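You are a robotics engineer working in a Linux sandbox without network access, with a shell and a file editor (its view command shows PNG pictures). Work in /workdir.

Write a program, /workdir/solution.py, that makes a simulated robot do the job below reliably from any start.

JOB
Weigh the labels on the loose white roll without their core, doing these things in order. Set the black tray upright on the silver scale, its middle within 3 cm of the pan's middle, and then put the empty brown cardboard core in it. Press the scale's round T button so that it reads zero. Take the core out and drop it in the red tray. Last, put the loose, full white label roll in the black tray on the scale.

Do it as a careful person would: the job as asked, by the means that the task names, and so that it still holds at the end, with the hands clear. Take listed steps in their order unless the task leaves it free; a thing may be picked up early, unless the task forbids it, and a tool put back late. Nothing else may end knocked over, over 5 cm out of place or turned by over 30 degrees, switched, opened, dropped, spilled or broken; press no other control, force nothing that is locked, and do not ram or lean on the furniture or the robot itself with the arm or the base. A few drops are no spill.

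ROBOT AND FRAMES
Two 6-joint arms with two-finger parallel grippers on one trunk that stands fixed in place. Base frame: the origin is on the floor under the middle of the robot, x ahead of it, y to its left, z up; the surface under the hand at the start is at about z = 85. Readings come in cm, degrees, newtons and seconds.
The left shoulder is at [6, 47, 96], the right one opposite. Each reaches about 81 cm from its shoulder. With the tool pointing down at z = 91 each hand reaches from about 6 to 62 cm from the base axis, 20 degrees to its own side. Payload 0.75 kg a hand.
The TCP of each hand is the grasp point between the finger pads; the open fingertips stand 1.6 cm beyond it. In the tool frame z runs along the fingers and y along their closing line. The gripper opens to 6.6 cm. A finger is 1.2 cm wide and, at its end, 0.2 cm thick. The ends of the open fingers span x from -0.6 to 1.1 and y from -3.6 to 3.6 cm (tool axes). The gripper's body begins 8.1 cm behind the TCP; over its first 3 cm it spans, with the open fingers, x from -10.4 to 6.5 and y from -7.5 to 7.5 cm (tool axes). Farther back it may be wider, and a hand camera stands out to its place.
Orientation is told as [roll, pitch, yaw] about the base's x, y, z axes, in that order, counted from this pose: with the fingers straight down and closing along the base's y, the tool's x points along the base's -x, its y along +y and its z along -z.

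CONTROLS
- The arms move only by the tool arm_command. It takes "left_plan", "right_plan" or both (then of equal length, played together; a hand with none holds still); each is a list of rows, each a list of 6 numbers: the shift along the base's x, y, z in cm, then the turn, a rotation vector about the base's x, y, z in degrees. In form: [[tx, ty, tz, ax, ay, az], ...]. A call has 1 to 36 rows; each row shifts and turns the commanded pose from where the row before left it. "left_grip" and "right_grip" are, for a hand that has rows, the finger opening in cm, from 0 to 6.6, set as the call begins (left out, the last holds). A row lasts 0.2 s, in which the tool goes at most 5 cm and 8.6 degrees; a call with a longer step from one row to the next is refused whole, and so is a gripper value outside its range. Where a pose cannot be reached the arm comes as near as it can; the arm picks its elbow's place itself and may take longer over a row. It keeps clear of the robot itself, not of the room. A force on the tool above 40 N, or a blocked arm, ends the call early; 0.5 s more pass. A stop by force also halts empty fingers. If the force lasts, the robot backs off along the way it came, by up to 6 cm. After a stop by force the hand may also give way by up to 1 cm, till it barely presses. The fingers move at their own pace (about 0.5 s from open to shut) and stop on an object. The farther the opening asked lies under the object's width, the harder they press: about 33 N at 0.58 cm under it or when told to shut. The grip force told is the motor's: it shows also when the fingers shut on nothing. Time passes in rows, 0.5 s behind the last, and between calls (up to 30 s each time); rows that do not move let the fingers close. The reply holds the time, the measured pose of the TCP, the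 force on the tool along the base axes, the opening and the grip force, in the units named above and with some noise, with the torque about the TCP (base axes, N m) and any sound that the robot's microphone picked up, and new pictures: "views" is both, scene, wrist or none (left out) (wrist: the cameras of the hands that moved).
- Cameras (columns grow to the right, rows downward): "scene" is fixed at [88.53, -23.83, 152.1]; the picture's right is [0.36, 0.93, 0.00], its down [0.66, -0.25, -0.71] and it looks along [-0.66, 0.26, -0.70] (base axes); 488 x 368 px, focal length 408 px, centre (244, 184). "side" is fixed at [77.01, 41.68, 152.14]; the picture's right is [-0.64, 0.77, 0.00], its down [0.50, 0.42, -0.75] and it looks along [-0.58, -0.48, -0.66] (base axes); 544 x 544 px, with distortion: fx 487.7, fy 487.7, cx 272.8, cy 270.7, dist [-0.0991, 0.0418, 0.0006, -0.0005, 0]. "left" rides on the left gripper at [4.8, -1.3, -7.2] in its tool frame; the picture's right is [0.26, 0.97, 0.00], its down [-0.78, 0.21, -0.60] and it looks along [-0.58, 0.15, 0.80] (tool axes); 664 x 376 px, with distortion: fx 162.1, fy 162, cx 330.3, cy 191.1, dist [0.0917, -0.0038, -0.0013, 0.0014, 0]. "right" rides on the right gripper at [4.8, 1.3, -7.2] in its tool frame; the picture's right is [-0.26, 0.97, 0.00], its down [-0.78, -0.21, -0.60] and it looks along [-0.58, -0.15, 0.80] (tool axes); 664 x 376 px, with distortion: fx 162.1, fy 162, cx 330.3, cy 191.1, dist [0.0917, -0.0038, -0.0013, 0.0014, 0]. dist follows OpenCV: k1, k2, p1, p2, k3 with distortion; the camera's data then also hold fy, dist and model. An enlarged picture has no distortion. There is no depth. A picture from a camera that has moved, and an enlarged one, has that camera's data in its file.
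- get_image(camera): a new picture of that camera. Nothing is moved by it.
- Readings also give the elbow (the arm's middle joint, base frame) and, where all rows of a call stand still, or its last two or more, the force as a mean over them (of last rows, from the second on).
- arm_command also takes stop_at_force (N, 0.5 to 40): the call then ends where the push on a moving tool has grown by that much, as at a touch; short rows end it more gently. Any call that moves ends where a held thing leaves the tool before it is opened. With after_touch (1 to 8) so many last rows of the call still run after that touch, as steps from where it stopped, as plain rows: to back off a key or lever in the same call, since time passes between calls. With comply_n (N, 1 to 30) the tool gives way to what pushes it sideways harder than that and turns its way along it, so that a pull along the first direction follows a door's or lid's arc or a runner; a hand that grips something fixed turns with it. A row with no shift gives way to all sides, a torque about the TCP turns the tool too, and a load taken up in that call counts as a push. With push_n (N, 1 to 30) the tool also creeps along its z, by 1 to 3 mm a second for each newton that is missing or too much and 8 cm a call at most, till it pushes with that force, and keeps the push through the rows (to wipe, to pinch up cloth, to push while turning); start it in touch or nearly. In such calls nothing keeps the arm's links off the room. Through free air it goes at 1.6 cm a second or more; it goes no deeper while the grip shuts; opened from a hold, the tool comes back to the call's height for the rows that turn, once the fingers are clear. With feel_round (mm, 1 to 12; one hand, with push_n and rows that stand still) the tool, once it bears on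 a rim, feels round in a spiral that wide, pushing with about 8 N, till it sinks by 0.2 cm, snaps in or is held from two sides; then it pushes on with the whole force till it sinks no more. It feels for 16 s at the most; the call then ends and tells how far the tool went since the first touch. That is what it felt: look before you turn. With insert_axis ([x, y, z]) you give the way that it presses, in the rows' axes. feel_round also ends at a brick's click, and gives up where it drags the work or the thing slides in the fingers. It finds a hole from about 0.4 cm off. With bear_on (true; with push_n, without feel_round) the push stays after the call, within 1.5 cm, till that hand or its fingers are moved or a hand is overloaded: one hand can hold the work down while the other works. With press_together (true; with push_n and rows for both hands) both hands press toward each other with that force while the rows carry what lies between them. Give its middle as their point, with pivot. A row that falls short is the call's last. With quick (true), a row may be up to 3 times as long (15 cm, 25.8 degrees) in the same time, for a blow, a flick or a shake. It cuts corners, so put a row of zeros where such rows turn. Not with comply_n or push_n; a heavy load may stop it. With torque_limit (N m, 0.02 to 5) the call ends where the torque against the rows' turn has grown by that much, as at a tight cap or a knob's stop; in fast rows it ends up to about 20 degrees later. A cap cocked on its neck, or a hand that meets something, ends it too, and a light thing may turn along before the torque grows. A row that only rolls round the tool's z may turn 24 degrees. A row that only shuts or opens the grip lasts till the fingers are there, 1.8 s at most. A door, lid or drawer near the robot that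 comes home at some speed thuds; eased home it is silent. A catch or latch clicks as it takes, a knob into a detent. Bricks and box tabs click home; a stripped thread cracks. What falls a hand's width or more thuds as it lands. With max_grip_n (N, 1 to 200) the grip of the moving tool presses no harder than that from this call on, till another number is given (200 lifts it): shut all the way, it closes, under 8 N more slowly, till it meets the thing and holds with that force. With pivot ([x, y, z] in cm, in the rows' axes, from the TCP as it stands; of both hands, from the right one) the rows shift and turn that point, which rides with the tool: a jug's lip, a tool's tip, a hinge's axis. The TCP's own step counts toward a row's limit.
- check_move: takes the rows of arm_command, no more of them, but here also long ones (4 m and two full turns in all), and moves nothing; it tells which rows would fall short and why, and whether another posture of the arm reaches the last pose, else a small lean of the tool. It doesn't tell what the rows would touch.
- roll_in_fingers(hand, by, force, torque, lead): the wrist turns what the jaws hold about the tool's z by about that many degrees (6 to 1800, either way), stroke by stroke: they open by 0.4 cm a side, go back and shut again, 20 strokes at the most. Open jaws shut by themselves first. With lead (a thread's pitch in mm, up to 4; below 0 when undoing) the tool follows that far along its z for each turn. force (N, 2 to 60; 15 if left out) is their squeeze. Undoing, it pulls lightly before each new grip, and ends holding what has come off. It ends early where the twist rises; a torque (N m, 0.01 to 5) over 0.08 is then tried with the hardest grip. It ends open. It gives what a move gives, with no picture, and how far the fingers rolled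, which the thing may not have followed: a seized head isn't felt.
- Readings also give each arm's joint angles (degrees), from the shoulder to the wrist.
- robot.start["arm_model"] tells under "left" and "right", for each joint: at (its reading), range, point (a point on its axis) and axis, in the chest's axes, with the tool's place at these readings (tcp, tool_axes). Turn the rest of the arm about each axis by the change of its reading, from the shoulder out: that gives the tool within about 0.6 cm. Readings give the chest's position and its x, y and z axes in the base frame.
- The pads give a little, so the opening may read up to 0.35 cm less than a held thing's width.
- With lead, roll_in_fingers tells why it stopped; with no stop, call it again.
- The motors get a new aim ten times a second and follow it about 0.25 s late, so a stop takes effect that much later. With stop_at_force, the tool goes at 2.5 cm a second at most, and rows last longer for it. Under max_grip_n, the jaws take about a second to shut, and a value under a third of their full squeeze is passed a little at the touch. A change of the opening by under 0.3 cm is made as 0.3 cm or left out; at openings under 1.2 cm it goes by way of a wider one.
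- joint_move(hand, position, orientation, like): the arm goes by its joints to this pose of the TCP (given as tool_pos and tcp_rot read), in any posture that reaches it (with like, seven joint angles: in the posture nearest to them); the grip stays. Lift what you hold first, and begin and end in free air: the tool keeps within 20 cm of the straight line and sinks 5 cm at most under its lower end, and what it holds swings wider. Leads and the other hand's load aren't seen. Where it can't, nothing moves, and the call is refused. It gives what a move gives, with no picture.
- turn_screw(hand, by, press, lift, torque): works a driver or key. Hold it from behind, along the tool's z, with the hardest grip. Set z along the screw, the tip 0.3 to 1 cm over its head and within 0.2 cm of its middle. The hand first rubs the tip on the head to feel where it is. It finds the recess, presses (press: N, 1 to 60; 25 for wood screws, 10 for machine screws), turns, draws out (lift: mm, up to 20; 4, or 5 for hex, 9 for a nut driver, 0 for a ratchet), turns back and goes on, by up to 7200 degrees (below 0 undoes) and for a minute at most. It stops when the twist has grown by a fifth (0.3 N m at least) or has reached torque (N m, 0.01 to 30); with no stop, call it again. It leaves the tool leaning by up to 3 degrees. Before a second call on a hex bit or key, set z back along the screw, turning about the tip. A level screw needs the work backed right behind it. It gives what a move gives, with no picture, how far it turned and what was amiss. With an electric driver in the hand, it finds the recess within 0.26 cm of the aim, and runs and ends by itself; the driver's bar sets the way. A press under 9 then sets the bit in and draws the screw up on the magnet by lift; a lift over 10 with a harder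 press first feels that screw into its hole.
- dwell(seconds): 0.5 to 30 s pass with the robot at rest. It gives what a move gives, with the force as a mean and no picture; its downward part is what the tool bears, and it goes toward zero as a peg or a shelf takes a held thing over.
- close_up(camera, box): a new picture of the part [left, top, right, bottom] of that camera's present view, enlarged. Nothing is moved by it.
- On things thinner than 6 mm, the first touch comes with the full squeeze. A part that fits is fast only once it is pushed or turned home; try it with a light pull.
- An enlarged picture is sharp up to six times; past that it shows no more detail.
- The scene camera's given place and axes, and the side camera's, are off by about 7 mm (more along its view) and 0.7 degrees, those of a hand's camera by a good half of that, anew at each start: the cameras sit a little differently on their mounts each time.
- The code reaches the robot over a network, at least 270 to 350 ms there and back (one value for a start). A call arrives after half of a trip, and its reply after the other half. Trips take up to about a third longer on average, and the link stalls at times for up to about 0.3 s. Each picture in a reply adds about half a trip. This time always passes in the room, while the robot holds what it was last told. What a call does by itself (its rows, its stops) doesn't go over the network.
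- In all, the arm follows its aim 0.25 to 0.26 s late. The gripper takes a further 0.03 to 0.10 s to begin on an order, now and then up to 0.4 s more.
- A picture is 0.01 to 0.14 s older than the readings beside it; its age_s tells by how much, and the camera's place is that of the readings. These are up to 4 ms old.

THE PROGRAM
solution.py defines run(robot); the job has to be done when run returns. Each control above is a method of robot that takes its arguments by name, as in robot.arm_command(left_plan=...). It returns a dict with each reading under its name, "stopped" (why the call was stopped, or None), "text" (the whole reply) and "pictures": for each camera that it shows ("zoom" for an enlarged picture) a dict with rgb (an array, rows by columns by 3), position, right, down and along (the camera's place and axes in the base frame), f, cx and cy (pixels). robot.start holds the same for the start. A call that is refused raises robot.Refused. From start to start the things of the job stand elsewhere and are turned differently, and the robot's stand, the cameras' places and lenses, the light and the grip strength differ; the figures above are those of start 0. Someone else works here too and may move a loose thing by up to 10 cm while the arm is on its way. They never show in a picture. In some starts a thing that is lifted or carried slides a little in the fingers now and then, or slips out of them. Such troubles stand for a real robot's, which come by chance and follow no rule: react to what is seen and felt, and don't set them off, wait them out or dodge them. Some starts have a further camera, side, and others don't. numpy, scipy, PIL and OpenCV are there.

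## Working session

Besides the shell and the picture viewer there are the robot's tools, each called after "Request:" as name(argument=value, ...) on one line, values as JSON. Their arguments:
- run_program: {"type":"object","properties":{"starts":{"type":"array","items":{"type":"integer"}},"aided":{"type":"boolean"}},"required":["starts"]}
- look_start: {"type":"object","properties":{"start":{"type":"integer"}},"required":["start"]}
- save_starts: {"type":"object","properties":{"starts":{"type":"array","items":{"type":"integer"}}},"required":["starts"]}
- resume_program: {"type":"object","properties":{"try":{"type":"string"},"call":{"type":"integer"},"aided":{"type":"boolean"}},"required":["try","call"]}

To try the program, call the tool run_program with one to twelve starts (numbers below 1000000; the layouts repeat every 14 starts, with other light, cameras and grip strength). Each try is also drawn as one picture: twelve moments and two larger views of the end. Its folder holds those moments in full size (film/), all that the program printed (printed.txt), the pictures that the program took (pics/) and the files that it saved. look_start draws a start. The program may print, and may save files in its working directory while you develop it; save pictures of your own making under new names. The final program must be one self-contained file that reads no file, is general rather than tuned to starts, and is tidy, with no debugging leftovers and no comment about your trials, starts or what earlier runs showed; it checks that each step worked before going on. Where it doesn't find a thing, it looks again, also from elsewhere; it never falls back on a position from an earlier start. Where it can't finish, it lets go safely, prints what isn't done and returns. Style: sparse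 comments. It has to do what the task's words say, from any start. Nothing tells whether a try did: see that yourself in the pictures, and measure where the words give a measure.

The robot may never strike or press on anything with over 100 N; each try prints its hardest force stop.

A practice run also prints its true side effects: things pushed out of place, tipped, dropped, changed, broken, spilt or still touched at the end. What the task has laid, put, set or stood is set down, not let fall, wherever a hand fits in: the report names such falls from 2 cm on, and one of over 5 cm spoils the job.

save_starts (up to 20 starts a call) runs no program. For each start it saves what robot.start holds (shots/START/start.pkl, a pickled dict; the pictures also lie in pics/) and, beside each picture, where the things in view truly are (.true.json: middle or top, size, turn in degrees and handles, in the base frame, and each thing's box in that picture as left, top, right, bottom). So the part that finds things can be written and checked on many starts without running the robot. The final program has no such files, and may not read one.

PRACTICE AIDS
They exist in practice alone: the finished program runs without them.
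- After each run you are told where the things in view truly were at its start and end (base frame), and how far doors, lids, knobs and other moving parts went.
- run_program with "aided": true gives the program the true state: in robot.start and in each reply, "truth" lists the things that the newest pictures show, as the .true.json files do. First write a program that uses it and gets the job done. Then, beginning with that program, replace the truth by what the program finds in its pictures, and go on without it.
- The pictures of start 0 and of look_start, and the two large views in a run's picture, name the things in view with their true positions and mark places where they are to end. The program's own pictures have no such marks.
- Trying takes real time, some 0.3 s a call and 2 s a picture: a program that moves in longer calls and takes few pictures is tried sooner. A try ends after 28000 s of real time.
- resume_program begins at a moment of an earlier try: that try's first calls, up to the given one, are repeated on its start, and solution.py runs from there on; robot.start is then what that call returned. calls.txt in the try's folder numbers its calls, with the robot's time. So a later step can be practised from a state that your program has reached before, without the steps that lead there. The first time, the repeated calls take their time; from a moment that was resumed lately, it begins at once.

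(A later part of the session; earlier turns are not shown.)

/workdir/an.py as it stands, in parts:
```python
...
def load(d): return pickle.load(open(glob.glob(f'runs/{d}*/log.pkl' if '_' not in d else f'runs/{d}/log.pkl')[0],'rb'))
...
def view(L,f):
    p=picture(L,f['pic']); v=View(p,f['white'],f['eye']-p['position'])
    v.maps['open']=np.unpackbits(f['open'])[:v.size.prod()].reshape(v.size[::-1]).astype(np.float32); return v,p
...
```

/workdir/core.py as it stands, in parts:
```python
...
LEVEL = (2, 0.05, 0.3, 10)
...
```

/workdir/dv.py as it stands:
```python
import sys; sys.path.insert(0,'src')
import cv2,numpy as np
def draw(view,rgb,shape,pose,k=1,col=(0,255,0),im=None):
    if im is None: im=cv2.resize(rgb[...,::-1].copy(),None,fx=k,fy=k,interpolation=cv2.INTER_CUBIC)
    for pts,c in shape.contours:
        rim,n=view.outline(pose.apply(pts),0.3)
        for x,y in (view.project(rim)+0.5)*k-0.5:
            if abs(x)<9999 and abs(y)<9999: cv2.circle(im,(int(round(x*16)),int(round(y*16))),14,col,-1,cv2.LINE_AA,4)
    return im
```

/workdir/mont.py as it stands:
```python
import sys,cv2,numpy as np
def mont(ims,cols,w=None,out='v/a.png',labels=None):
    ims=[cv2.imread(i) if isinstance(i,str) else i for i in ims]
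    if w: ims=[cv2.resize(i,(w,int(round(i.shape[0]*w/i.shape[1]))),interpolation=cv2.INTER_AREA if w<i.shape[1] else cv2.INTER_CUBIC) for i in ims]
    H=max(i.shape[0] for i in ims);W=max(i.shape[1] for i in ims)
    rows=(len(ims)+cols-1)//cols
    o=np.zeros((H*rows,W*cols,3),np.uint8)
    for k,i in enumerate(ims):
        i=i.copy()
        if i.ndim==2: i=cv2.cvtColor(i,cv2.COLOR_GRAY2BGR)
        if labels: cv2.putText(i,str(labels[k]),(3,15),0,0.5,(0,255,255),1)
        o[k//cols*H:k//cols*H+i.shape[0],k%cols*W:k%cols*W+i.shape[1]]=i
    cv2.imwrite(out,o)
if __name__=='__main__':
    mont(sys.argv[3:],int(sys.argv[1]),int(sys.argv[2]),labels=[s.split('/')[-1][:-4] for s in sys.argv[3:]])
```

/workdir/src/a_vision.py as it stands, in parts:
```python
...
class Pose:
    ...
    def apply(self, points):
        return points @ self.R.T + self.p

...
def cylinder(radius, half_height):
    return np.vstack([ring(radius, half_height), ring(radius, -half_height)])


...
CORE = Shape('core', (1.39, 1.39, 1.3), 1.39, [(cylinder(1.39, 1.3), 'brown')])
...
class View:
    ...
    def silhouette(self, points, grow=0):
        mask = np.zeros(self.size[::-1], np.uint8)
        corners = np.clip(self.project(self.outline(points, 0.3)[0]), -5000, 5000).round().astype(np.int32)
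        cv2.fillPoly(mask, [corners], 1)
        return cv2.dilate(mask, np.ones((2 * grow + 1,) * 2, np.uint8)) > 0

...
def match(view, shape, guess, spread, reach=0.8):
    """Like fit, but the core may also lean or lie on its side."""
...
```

```bash
cd /workdir && cat src/d_job.py src/z_debug.py; cat an.py ed.py t6.py
```

```text
# The job

# The width between the pads, the opening on the way in, and the squeeze in newtons.
GRIPS = {TRAY: (WALL, 3.0, 200), CORE: (2.78, 4.5, 10), ROLL: (4.8, 6.6, 20)}
PINCH_HEIGHT = 1.85
PORCH = np.array([-13.0, 0.0, 0.0])


def grasps(shape):
    """Tool poses in a thing's frame, with their cost: trays are pinched by a wall, round things across."""
    for lean in (21, 28, 35, 42, 48):
        for azimuth in range(0, 360, 90) if shape.hollow else range(-90, 91, 15):
            for side in (-1, 1) if shape.hollow else (0,):
                axes = aimed(azimuth, lean)
                pinch = side * heading(azimuth + 90) * np.subtract(shape.half, WALL / 2)
                pinch[2] = PINCH_HEIGHT - shape.half[2]
                long_wall = shape.hollow and azimuth % 180 == 0
                yield Pose(pinch - axes @ PINCH, axes), ((lean - 21) / 18) ** 2 + 1.5 * long_wall


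def hand_points(opening):
    return np.vstack([finger(side, opening, length) for side in (-1, 1) for length in (1.2, 2.4)] + [HAND_BODY])


def holding(arm, shape):
    width = GRIPS[shape][0]
    return 0.75 * width - 0.1 < arm.gap < width + 1.1


class Job:
    def __init__(self, robot):
        self.arms = [Arm(robot, name) for name in ('right', 'left')]
        self.bench = Bench(robot, self.arms)
        self.tared = False
        self.load = None

    def prepare(self):
        for arm in self.arms:
            arm.park()
            for x, y, azimuth in ((30, 38, 30), (30, 20, 0), (28, 10, -20)):
                if arm.calibrate():
                    break
                arm.move(Pose(np.array([x, y * arm.side, TABLE + 17]), aimed(azimuth * arm.side, 0)))
            arm.park()
        self.bench.register()

    def plan(self, shape, goal):
        """The arm, the grasp and the turn on the way that suit both ends best."""
        thing, offset = self.bench.things[shape], self.bench.offset
        width, opening, _ = GRIPS[shape]
        taking, leaving = hand_points(opening), hand_points(width + 1)
        lift = UP * (self.bench.headroom(shape, goal) - goal[2])
        best, choice = np.inf, None
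        for arm in self.arms:
            for grasp, cost in grasps(shape):
                tool = thing @ grasp
                cost += arm.strain(tool.shifted(offset + 2 * UP)) + apart(tool.p, arm.shoulder) / 20
                if cost >= best:
                    continue
                cost += self.bench.crowding(tool.apply(taking), shape)
                for azimuth in range(-80, 81, 10):
                    twist = azimuth - bearing(tool.R[:, 2])
                    end = Pose(goal, turn('z', twist) @ thing.R) @ grasp
                    total = cost + arm.strain(end.shifted(offset + lift)) + (twist / 90) ** 2
                    if total < best:
                        total += self.bench.crowding(end.apply(leaving), shape)
                    if total < best:
                        best, choice = total, (arm, grasp, twist)
        if choice is None:
            raise Trouble(f'no hand can bring the {shape.name} to its place')
        return choice

    def home_in(self, arm, shape, tool, rises):
        """Bring the tool down, stage by stage, to a pose in a thing's frame; returns the thing as last seen."""
        seen, doubt = self.bench.things[shape].shifted(self.bench.offset), 5.0
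        arm.move(above(seen @ tool, 8))
        self.bench.confirm(shape)
        for rise in rises:
            seen = self.bench.spot(arm.view(), shape, seen, doubt)
            if seen is None:
                raise Trouble(f'the {shape.name} is not where it was expected')
            if shape is not TRAY:
                seen = level(shape, seen)
            doubt = 2.0
            arm.settle(above(seen @ tool, rise), 0.25 + 0.05 * rise)
        self.bench.offset = seen.p - self.bench.things[shape].p
        return seen

    def route(self, shape, start, goal, twist):
        """Low over the other things, and on or off the scale by its front, where nothing stands."""
        scale, stops = self.bench.things[SCALE], [start.p, goal]
        if SCALE.beyond(scale, start.p) * SCALE.beyond(scale, goal) < 0:
            stops.insert(1, scale.apply(PORCH))
        arc = np.cumsum([0] + [apart(a, b) for a, b in zip(stops, stops[1:])])
        for part in np.linspace(0, 1, int(arc[-1] / 2) + 2):
            point = np.array([np.interp(part * arc[-1], arc, c) for c in np.transpose(stops)])
            point[2] = self.bench.headroom(shape, point)
            yield Pose(point, turn('z', twist * ramp(part, 0.2, 0.7)) @ start.R)

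    def transfer(self, shape, container, place):
        """Move a thing so that its foot is at a place given in the container's frame."""
        bench = self.bench
        place = place + UP * shape.half[2]
        goal = bench.things[container].apply(place)
        self.arm, grasp, twist = self.plan(shape, goal)
        arm = self.arm
        width, opening, force = GRIPS[shape]
        arm.grip(opening)
        seen = self.home_in(arm, shape, grasp, (3.5, 3, 0, 0))
        grasp = seen.inverse() @ arm.pose
        arm.grip(0, force)
        self.load = (shape, grasp)
        self.check_hold()

        start = (seen if seen.tilt < 7 else level(shape, seen)).shifted(-bench.offset)
        path = [stop.shifted(bench.offset) @ grasp for stop in self.route(shape, start, goal, twist)]
        arm.settle(path[0], 0.5)
        self.check_hold()
        arm.move(*path[1:], pace=2.2)
        arm.settle(path[-1], 0.5)
        self.check_hold()

        shift = bench.offset + goal - (path[-1] @ grasp.inverse()).p
        if container.hollow:
            view, expected = arm.view(), bench.things[container].shifted(bench.offset)
            view.hide((arm.pose @ grasp.inverse()).apply(cylinder(shape.half[0], shape.half[2])), 3)
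            seen = bench.spot(view, container, expected, 2.0)
            if seen:
                shift[:2] += (level(container, seen).apply(place) - expected.apply(place))[:2]
        tool = path[-1].shifted(shift)
        inward = 0.25 * (bench.things[container].p - goal) * [1, 1, 0]
        arm.settle(tool.shifted(inward + UP * (1.3 if container is BIN else 2.6)), 0.3)
        self.set_down(tool)

    def check_hold(self):
        shape, _ = self.load
        if not holding(self.arm, shape):
            raise Trouble(f'the {shape.name} is not in the fingers')

    def set_down(self, tool):
        arm, (shape, _) = self.arm, self.load
        tool = tool.shifted(-0.2 * UP)
        arm.move(tool, pace=0.7)
        if arm.pose.p[2] > tool.p[2] + 0.3:
            arm.move(tool, pace=0.5)
        self.load = None
        arm.grip(arm.gap + (2.0 if shape.hollow else 1.0))

    def withdraw(self):
        """Set down whatever is still held, lift the hand clear and park it."""
        arm = self.arm
        if self.load and holding(arm, self.load[0]):
            shape, grasp = self.load
            foot = (arm.pose @ grasp.inverse()).p - self.bench.offset - UP * shape.half[2]
            self.set_down(arm.pose.shifted(UP * (self.bench.floor(shape, foot) - foot[2])))
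        elif self.load:
            self.load = None
            arm.grip(arm.gap + 0.6)
        if arm.pose.p[2] < TABLE + 10:
            clear = arm.pose.shifted(3 * UP)
            arm.settle(clear, 0.8)
            arm.move(above(clear, 5))
        arm.park()

    def tare(self):
        scale = self.bench.things[SCALE]
        tools = [Pose(BUTTON - aimed(azimuth, lean) @ TIP, aimed(azimuth, lean))
                 for azimuth in range(-60, 61, 15) for lean in (15, 20, 28)]
        self.arm, tool = min(((arm, tool) for arm in self.arms for tool in tools),
                             key=lambda pick: pick[0].strain((scale @ pick[1]).shifted(self.bench.offset + 3 * UP))
                             + pick[1].tilt / 15 + self.bench.crowding((scale @ pick[1]).apply(HAND_BODY)))
        arm = self.arm
        arm.grip(0)
        seen = self.home_in(arm, SCALE, tool, (3, 2, 0.7))
        arm.send([STILL] * 8, push_n=5)
        arm.settle(above(seen @ tool, 3), 0.8)
        self.withdraw()
        self.tared = self.bench.display()

    def free_corner(self):
        """The place, in the red tray's frame, from which the core drops into its emptiest corner."""
        view = self.bench.view(self.bench.cameras[0])
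        corners = [np.array([x, y, 0.0]) for x in (-3.75, 3.75) for y in (-2.25, 2.25)]
        best = max(corners, key=lambda corner: view.sample(
            'red', view.project(self.bench.things[BIN].apply(corner + ring(1.3, 0)))[None]).mean())
        return best + UP * 0.65

    def next_step(self):
        """Words for the first step that is not done yet, and the call that does it; None when all are."""
        bench = self.bench
        tray_floor = UP * (TRAY_FLOOR - TRAY.half[2])
        bench.survey(BIN, SCALE, TRAY, ROLL, CORE)
        if apart(bench.things[TRAY].p, bench.things[SCALE].apply(PAN)) > 2.2:
            return 'set the black tray on the scale', lambda: self.transfer(TRAY, SCALE, PAN)
        if not self.tared and not bench.holds(TRAY, CORE):
            return 'put the core in the black tray', lambda: self.transfer(CORE, TRAY, tray_floor)
        if not self.tared:
            return 'zero the scale', self.tare
        if not bench.holds(BIN, CORE):
            return 'drop the core in the red tray', lambda: self.transfer(CORE, BIN, self.free_corner())
        if not bench.holds(TRAY, ROLL):
            return 'put the label roll in the black tray', lambda: self.transfer(ROLL, TRAY, tray_floor)
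        return None


def run(robot):
    job = Job(robot)
    job.prepare()
    for _ in range(10):
        step = job.next_step()
        if step is None:
            print('Done: the roll is weighed without its core.')
            return
        words, action = step
        print('Next:', words)
        try:
            action()
        except Trouble as trouble:
            print('Trouble:', trouble)
        job.withdraw()


# ---- development logger ----
import pickle as _pk, sys as _sys, time as _time, traceback as _tb, os as _os
_LOG, _T, _CL = [], {}, [0.0]
_NAMES = {'black tray': 'weighing tray', 'red tray': 'reject tray', 'core': 'empty label core', 'label roll': 'spare label roll', 'scale': 'parts scale'}
np.set_printoptions(precision=2, suppress=True, linewidth=200)
def _stack():
    f, o = _sys._getframe(2), []
    while f and f.f_code.co_name != '_core_run':
        if f.f_globals is globals() and f.f_code.co_name not in ('send', '<lambda>', 'run', 'call', '<genexpr>'): o.append(f.f_code.co_name)
        f = f.f_back
    return '/'.join(o[::-1])
def _keep(r):
    for t in r.get('truth', []) or []: _T[t['name']] = t
    _CL[0] = r.get('clock', _CL[0])
    d = {k: v for k, v in r.items() if k not in ('pictures', 'truth')}
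    d['pictures'] = {c: dict(p, rgb=cv2.imencode('.jpg', p['rgb'], [cv2.IMWRITE_JPEG_QUALITY, 96, cv2.IMWRITE_JPEG_SAMPLING_FACTOR, cv2.IMWRITE_JPEG_SAMPLING_FACTOR_444])[1]) for c, p in (r.get('pictures') or {}).items()}
    d['T'] = {n: _T[n] for n in _NAMES.values() if n in _T}
    return d
class _Proxy:
    def __init__(s, r):
        s._r = r; s.start = r.start; s.Refused = r.Refused; s.n = 0
        _LOG.append(dict(_keep(r.start), kind='start', tag='start', n=0))
    def __getattr__(s, name):
        def call(**k):
            tag = _stack(); s.n += 1
            r = getattr(s._r, name)(**k)
            for c, p in (r.get('pictures') or {}).items(): p['_id'] = (len(_LOG), c)
            _LOG.append(dict(_keep(r), kind=name, tag=tag, args=k, n=s.n))
            return r
        return call
_vi = View.__init__
def _view_init(self, picture, white=None, shift=0.0):
    _vi(self, picture, white, shift); self._id = picture.get('_id')
View.__init__ = _view_init
_fit = fit
def fit(view, shape, guess, spread, reach=0.8):
    p, s = _fit(view, shape, guess, spread, reach)
    _LOG.append(dict(kind='fit', tag=_stack(), shape=shape.name, guess=(guess.p, guess.R), pose=(p.p, p.R), share=s, pic=view._id, eye=view.eye, white=view.white, spread=spread, reach=reach,
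                     open=np.packbits(view.maps['open'] > 0.5), T=_T.get(_NAMES.get(shape.name)), clock=_CL[0]))
    return p, s
_mv = Arm.move
def _move(self, *stops, pace=2.5):
    a, s0 = self.pose, self.slack.copy()
    try: _mv(self, *stops, pace=pace)
    finally: _LOG.append(dict(kind='moved', tag=_stack(), arm=self.name, a=(a.p, a.R), goal=(stops[-1].p, stops[-1].R), b=(self.pose.p, self.pose.R), slack=(s0, self.slack.copy()), pace=pace, clock=_CL[0]))
Arm.move = _move
_pl = Job.plan
def _plan(self, shape, goal):
    c = _pl(self, shape, goal); t = self.bench.things[shape] @ c[1]
    print('  plan', shape.name, c[0].name, 'az %.0f lean %.0f twist %.0f' % (bearing(t.R[:, 2]), t.tilt, c[2]), 'wall', c[1].p[:2], 'off', self.bench.offset, 't', _CL[0])
    return c
Job.plan = _plan
_core_run = run
def run(robot):
    t0 = _time.process_time()
    try: _core_run(_Proxy(robot))
    except Exception: print(_tb.format_exc()[-1200:])
    finally:
        print('cpu %.0f clock %.0f calls %d' % (_time.process_time() - t0, _CL[0], sum('args' in r for r in _LOG)))
        _pk.dump(_LOG, open('log.pkl', 'wb'))
import sys,pickle,glob
from core import *
from dv import draw
from mont import mont
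np.set_printoptions(precision=2,suppress=True,linewidth=200)
SH={s.name:s for s in (TRAY,BIN,CORE,ROLL,SCALE)}
def load(d): return pickle.load(open(glob.glob(f'runs/{d}*/log.pkl' if '_' not in d else f'runs/{d}/log.pkl')[0],'rb'))
def picture(L,pid):
    p=dict(L[pid[0]]['pictures'][pid[1]]); p['rgb']=cv2.imdecode(p['rgb'],1); return p
def view(L,f):
    p=picture(L,f['pic']); v=View(p,f['white'],f['eye']-p['position'])
    v.maps['open']=np.unpackbits(f['open'])[:v.size.prod()].reshape(v.size[::-1]).astype(np.float32); return v,p
def short(t): return t.replace('transfer/','').replace('next_step/survey/','S/').replace('/find/sightings','').replace('home_in','H')
def fits(L,sel=lambda i,f:True,show=True,pr=True,cols=6,w=330,out='v/a.png'):
    ims=[];lab=[]
    for i,f in enumerate(L):
        if f['kind']!='fit' or f['shape'] not in SH or not sel(i,f): continue
        p=Pose(*f['pose']); e=p.p-np.array(f['T']['centre']) if f['T'] else p.p
        if pr: print(i,f"t{f['clock']:.0f}",short(f['tag']),f['pic'][1],f['shape'],f"{f['share']:.2f}",e,f'tilt {p.tilt:.0f}')
        if show:
            v,pic=view(L,f); k=3 if f['pic'][1] in('scene','side') else 1
            im=draw(v,pic['rgb'],SH[f['shape']],p,k)
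            if k==3:
                c=np.clip((v.project(p.apply(BUTTON) if f['shape']=='scale' else p.p)*3).astype(int),[220,160],v.size*3-[220,160]); im=im[c[1]-160:c[1]+160,c[0]-220:c[0]+220]
            elif f['pic'][1]!='zoom': im=im[0:320,110:550]
            else: im=cv2.resize(im,None,fx=320/max(im.shape[0],im.shape[1]*320/440),fy=320/max(im.shape[0],im.shape[1]*320/440)); im=cv2.copyMakeBorder(im,0,320-im.shape[0],0,max(0,440-im.shape[1]),0)
            ims.append(im); lab.append(f"{i} {f['share']:.2f}")
    if ims: mont(ims,cols,w,out=out,labels=lab)
def moves(L,a=0,b=1e9):
    for i,f in enumerate(L):
        if f['kind']=='moved' and a<=f['clock']<=b:
            g=Pose(*f['goal']); e=g.step_to(Pose(*f['b']))
            print(i,f"t{f['clock']:.0f}",f['arm'][0],short(f['tag']),'d',(g.p-f['a'][0]).round(1),'err',e[:3],f'{np.linalg.norm(e[3:]):.1f}',f['slack'][0].round(1)[1:],f['slack'][1].round(1)[1:])
def sub(f,*pairs):
    s=open('/workdir/src/'+f).read()
    for a,b in zip(pairs[::2],pairs[1::2]):
        assert s.count(a)==1,(s.count(a),a)
        s=s.replace(a,b)
    open('/workdir/src/'+f,'w').write(s)
def between(f,a,b,new):
    s=open('/workdir/src/'+f).read(); i=s.index(a); j=s.index(b,i) if b else len(s)
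    open('/workdir/src/'+f,'w').write(s[:i]+new+s[j:])
from core import *
from truth import *
np.set_printoptions(precision=2,suppress=True,linewidth=200)
G=[];B=[];bad=[]
for i in range(60):
    s=start(i); T=truth(i); c=np.array(T['empty label core']['centre']); ro=np.array(T['spare label roll']['centre'])
    for cam in('scene','side'):
        v=View(s['pictures'][cam]); C=[(sc,p) for sc,p in search(v,CORE,86.3,BENCH,6) if apart(p.p,ro)>4.5]
        g=[k for k,(sc,p) in enumerate(C) if apart(p.p,c)<4]
        if g: G.append((C[g[0]][0],g[0]))
        if not g or g[0]>0: bad.append((i,cam,g[:1]))
        B+=[sc for sc,p in C if apart(p.p,c)>=4][:1]
print(np.percentile(G,[0,5,25,50,100],axis=0).T,len(B),np.percentile(B,[50,90,100]),bad)
from an import *
import glob
for d in glob.glob('runs/00[89]*'):
    L=load(d[5:])
    for i,f in enumerate(L):
        if f['kind']=='fit' and 'register' in f['tag']:
            v,_=view(L,f); p=Pose(*f['pose']); o=[]
            for x in(-2.6,-1.3,0,1.3,2.6): o.append(match(v,CORE,Pose(p.apply(np.array([x,0,.3]))),LEVEL)[1])
            print(d,'capacitors as core',np.array(o))
L=load('009_start6')
for i in (232,246,260,288,323,199,189):
    f=L[i]; v,_=view(L,f); print(i,round(match(v,CORE,Pose(*f['guess']),f['spread'],f['reach'])[1],2))
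for i in (229,230): print([(round(s,2),q.p[:2]) for s,q in search(view(L,L[i])[0],CORE,86.3,BENCH,4)])
```

```bash
cd /workdir && ls runs | tail -12 && cat > t7.py <<'EOF'
from an import *
import glob
def fill(v,p):
    pts=p.apply(cylinder(1.39,1.3))
    inner=v.silhouette(p.apply(cylinder(1.39,1.3)*0.85)); outer=v.silhouette(p.apply(cylinder(1.39,1.3)*1.6))&~v.silhouette(p.apply(cylinder(1.39,1.3)*1.2))
    o=v.maps['open']>0
    b=v.maps['brown']
    return b[inner&o].mean(), b[outer&o].mean(), np.median(v.maps['light'][inner&o]), np.median(v.maps['chroma'][inner&o])
for d in sorted(glob.glob('runs/00[89]*')):
    L=load(d[5:])
    for i,f in enumerate(L):
        if f['kind']=='fit' and f['shape']=='core' and f['share']>0.4:
            v,_=view(L,f); p=Pose(*f['pose']); e=np.linalg.norm(p.p-np.array(f['T']['centre']))
            print(d[5:],i,f['pic'][1],'%.2f'%f['share'],'err %.1f'%e,'tilt %.0f'%p.tilt,np.array(fill(v,p)))
        if f['kind']=='fit' and 'register' in f['tag']:
            v,_=view(L,f); p=Pose(*f['pose'])
            for x in(-2.6,-1.3,0,1.3,2.6):
                q,s=match(v,CORE,Pose(p.apply(np.array([x,0,.3]))),LEVEL)
                if s>0.42: print(d[5:],'cap','%.2f'%s,np.array(fill(v,q)))
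EOF
python3 t7.py 2>&1 | awk '{print}' | head -120
```

```text
002_start0
003_start0
004_start1
005_start15
005_start4
005_start9
008_start1
009_start12
009_start6
009_start9
008_start1 cap 0.55 [0.12 0.02 0.43 0.84]
008_start1 cap 0.46 [0.1  0.02 0.37 1.04]
008_start1 28 zoom 0.80 err 0.3 tilt 0 [0.84 0.01 0.34 0.42]
008_start1 83 scene 0.60 err 0.3 tilt 0 [0.77 0.04 0.36 0.45]
008_start1 85 zoom 0.80 err 0.3 tilt 0 [0.84 0.01 0.34 0.42]
008_start1 90 scene 0.59 err 0.3 tilt 0 [0.78 0.04 0.36 0.43]
008_start1 92 right 0.90 err 1.1 tilt 2 [0.98 0.   0.33 0.44]
008_start1 96 right 0.77 err 0.9 tilt 2 [1.   0.   0.3  0.45]
008_start1 98 right 0.75 err 0.5 tilt 3 [1.   0.   0.3  0.45]
008_start1 99 right 0.79 err 0.5 tilt 4 [1.   0.   0.3  0.45]
008_start1 103 right 0.87 err 0.6 tilt 2 [1.   0.   0.25 0.44]
008_start1 137 zoom 1.00 err 0.3 tilt 0 [0.78 0.   0.28 0.39]
008_start1 178 scene 0.52 err 0.4 tilt 0 [0.76 0.   0.27 0.38]
008_start1 180 zoom 1.00 err 0.3 tilt 0 [0.78 0.   0.28 0.39]
008_start1 185 scene 0.51 err 0.4 tilt 0 [0.77 0.   0.26 0.38]
008_start1 187 zoom 1.00 err 0.3 tilt 0 [0.78 0.   0.27 0.39]
008_start1 189 right 0.87 err 1.2 tilt 2 [1.   0.   0.19 0.39]
008_start1 193 right 0.77 err 0.9 tilt 2 [0.99 0.   0.17 0.42]
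008_start1 197 right 0.75 err 0.9 tilt 2 [0.99 0.   0.16 0.44]
008_start1 198 right 0.75 err 0.9 tilt 2 [0.99 0.   0.15 0.44]
008_start1 204 right 0.77 err 1.0 tilt 3 [1.   0.   0.13 0.49]
008_start1 242 zoom 0.55 err 19.1 tilt 0 [0.55 0.24 0.48 0.5 ]
008_start1 251 zoom 0.40 err 19.2 tilt 0 [0.29 0.15 0.45 0.36]
008_start1 259 zoom 0.54 err 19.0 tilt 0 [0.52 0.25 0.48 0.48]
008_start1 261 zoom 0.44 err 19.4 tilt 0 [0.57 0.2  0.47 0.43]
008_start1 285 zoom 0.44 err 19.6 tilt 0 [0.52 0.22 0.49 0.52]
008_start1 287 zoom 0.49 err 19.3 tilt 0 [0.53 0.24 0.49 0.51]
008_start1 300 zoom 0.51 err 20.3 tilt 0 [0.5  0.27 0.49 0.45]
008_start1 302 zoom 0.49 err 19.2 tilt 0 [0.59 0.22 0.45 0.34]
008_start1 306 right 0.45 err 22.4 tilt 11 [0.31 0.17 0.39 1.33]
008_start1 331 zoom 0.47 err 19.2 tilt 0 [0.54 0.21 0.49 0.51]
008_start1 333 zoom 0.47 err 19.4 tilt 0 [0.52 0.24 0.49 0.51]
008_start1 340 zoom 0.44 err 19.6 tilt 0 [0.22 0.11 0.48 0.4 ]
008_start1 346 zoom 0.48 err 19.4 tilt 0 [0.53 0.26 0.48 0.48]
008_start1 370 zoom 0.54 err 19.1 tilt 0 [0.55 0.24 0.49 0.51]
008_start1 372 zoom 0.51 err 19.4 tilt 0 [0.52 0.24 0.49 0.51]
008_start1 379 zoom 0.49 err 19.5 tilt 0 [0.27 0.16 0.47 0.38]
008_start1 385 zoom 0.51 err 19.0 tilt 0 [0.53 0.26 0.48 0.48]
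008_start1 387 zoom 0.51 err 19.1 tilt 0 [0.6  0.21 0.46 0.41]
008_start1 409 zoom 0.43 err 19.2 tilt 0 [0.54 0.22 0.49 0.51]
008_start1 411 zoom 0.49 err 19.5 tilt 0 [0.52 0.25 0.49 0.51]
008_start1 426 zoom 0.49 err 19.5 tilt 0 [0.58 0.25 0.46 0.41]
008_start1 428 zoom 0.48 err 19.5 tilt 0 [0.59 0.22 0.46 0.33]
008_start1 433 right 0.46 err 21.7 tilt 16 [0.29 0.18 0.5  1.27]
008_start1 455 zoom 0.55 err 19.0 tilt 0 [0.55 0.3  0.49 0.5 ]
008_start1 457 zoom 0.51 err 19.3 tilt 0 [0.53 0.25 0.49 0.51]
008_start1 464 zoom 0.44 err 19.4 tilt 0 [0.25 0.15 0.48 0.39]
008_start1 470 zoom 0.49 err 19.4 tilt 0 [0.52 0.25 0.48 0.49]
008_start1 472 zoom 0.49 err 19.1 tilt 0 [0.61 0.21 0.47 0.41]
009_start12 cap 0.53 [0.1  0.   0.32 1.  ]
009_start12 cap 0.46 [0.13 0.   0.32 0.98]
009_start12 cap 0.55 [0.09 0.   0.34 0.99]
009_start12 cap 0.48 [0.09 0.   0.34 0.98]
009_start12 cap 0.51 [0.16 0.01 0.39 0.89]
009_start12 cap 0.55 [0.17 0.01 0.38 0.89]
009_start12 cap 0.53 [0.15 0.01 0.38 0.94]
009_start12 cap 0.55 [0.16 0.01 0.38 0.94]
009_start12 28 zoom 1.00 err 1.2 tilt 0 [0.6  0.   0.47 0.38]
009_start12 92 scene 0.46 err 1.1 tilt 0 [0.45 0.   0.49 0.21]
009_start12 93 side 0.74 err 1.3 tilt 0 [0.97 0.   0.36 0.43]
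009_start12 98 scene 0.47 err 1.1 tilt 0 [0.45 0.   0.5  0.2 ]
009_start12 100 side 0.84 err 1.3 tilt 0 [0.97 0.   0.36 0.44]
009_start12 102 right 1.00 err 1.4 tilt 2 [0.99 0.   0.32 0.47]
009_start12 106 right 0.95 err 1.1 tilt 3 [1.   0.   0.26 0.51]
009_start12 108 right 0.94 err 1.1 tilt 3 [1.   0.   0.27 0.5 ]
009_start12 112 right 1.00 err 1.0 tilt 2 [1.   0.   0.22 0.51]
009_start12 140 zoom 1.00 err 1.4 tilt 0 [0.82 0.   0.28 0.39]
009_start12 184 scene 0.68 err 1.4 tilt 0 [0.81 0.   0.31 0.33]
009_start12 189 scene 0.67 err 1.6 tilt 0 [0.72 0.   0.3  0.29]
009_start12 191 right 0.78 err 0.4 tilt 1 [0.98 0.   0.24 0.43]
009_start12 195 right 0.76 err 0.4 tilt 2 [0.95 0.   0.16 0.51]
009_start12 199 right 0.79 err 0.3 tilt 4 [0.95 0.   0.13 0.56]
009_start12 203 right 0.67 err 1.0 tilt 8 [0.72 0.02 0.08 0.55]
009_start12 238 zoom 0.77 err 1.7 tilt 39 [0.66 0.07 0.26 0.45]
009_start12 239 zoom 0.59 err 2.0 tilt 27 [0.64 0.11 0.25 0.47]
009_start12 240 zoom 0.49 err 2.1 tilt 55 [0.66 0.08 0.25 0.46]
009_start12 241 zoom 0.43 err 2.0 tilt 45 [0.64 0.1  0.25 0.48]
009_start12 242 zoom 0.49 err 1.8 tilt 46 [0.66 0.04 0.25 0.47]
009_start12 243 zoom 0.82 err 1.7 tilt 32 [0.66 0.06 0.26 0.45]
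009_start12 244 zoom 0.83 err 1.7 tilt 32 [0.66 0.06 0.26 0.45]
009_start12 245 zoom 0.61 err 2.1 tilt 44 [0.64 0.1  0.24 0.47]
009_start12 246 zoom 0.44 err 1.9 tilt 88 [0.66 0.04 0.25 0.46]
009_start12 247 zoom 0.54 err 1.8 tilt 72 [0.68 0.1  0.27 0.44]
009_start12 248 zoom 0.51 err 2.1 tilt 87 [0.66 0.08 0.25 0.46]
009_start12 249 zoom 0.47 err 2.0 tilt 77 [0.64 0.09 0.25 0.47]
009_start12 292 scene 0.48 err 1.5 tilt 0 [0.6  0.   0.31 0.48]
009_start12 296 zoom 0.79 err 1.7 tilt 39 [0.66 0.07 0.26 0.45]
009_start12 297 zoom 0.62 err 2.0 tilt 26 [0.64 0.11 0.25 0.47]
009_start12 298 zoom 0.51 err 2.1 tilt 53 [0.66 0.09 0.25 0.46]
009_start12 299 zoom 0.43 err 2.0 tilt 45 [0.64 0.1  0.25 0.48]
009_start12 300 zoom 0.48 err 1.8 tilt 47 [0.66 0.04 0.25 0.47]
009_start12 301 zoom 0.84 err 1.7 tilt 32 [0.66 0.06 0.26 0.45]
009_start12 302 zoom 0.84 err 1.7 tilt 32 [0.66 0.06 0.26 0.45]
009_start12 303 zoom 0.62 err 2.1 tilt 44 [0.64 0.1  0.24 0.47]
009_start12 304 zoom 0.41 err 1.9 tilt 87 [0.66 0.03 0.25 0.46]
009_start12 305 zoom 0.54 err 1.8 tilt 72 [0.68 0.1  0.27 0.44]
009_start12 306 zoom 0.48 err 2.1 tilt 87 [0.66 0.09 0.25 0.46]
009_start12 307 zoom 0.46 err 2.0 tilt 78 [0.64 0.1  0.25 0.47]
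009_start12 363 scene 0.49 err 1.5 tilt 0 [0.61 0.   0.31 0.48]
009_start12 367 zoom 0.79 err 1.7 tilt 39 [0.66 0.07 0.26 0.45]
009_start12 368 zoom 0.61 err 2.0 tilt 26 [0.64 0.11 0.25 0.47]
009_start12 369 zoom 0.48 err 2.1 tilt 54 [0.66 0.08 0.26 0.46]
009_start12 370 zoom 0.41 err 2.0 tilt 45 [0.64 0.1  0.25 0.47]
009_start12 371 zoom 0.48 err 1.8 tilt 46 [0.66 0.04 0.25 0.47]
009_start12 372 zoom 0.84 err 1.7 tilt 32 [0.66 0.06 0.26 0.45]
009_start12 373 zoom 0.84 err 1.7 tilt 32 [0.66 0.06 0.26 0.45]
009_start12 374 zoom 0.61 err 2.1 tilt 44 [0.64 0.1  0.24 0.47]
009_start12 375 zoom 0.41 err 1.9 tilt 87 [0.66 0.03 0.25 0.46]
009_start12 376 zoom 0.52 err 1.8 tilt 72 [0.68 0.1  0.27 0.44]
009_start12 377 zoom 0.47 err 2.1 tilt 87 [0.66 0.08 0.25 0.46]
009_start12 378 zoom 0.46 err 2.0 tilt 78 [0.64 0.1  0.25 0.47]
009_start6 cap 0.53 [0.24 0.   0.29 0.84]
009_start6 cap 0.44 [0.11 0.01 0.48 1.11]
009_start6 cap 0.45 [0.11 0.02 0.47 1.12]
009_start6 28 zoom 1.00 err 0.5 tilt 0 [1.   0.   0.43 0.43]
009_start6 85 scene 0.46 err 0.6 tilt 0 [0.89 0.   0.41 0.41]
009_start6 86 side 0.77 err 0.4 tilt 0 [1.   0.   0.57 0.51]
009_start6 91 scene 0.46 err 0.6 tilt 0 [0.89 0.   0.42 0.41]
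009_start6 93 side 0.75 err 0.4 tilt 0 [1.   0.   0.57 0.51]
009_start6 95 right 1.00 err 1.6 tilt 2 [1.   0.   0.31 0.47]
```

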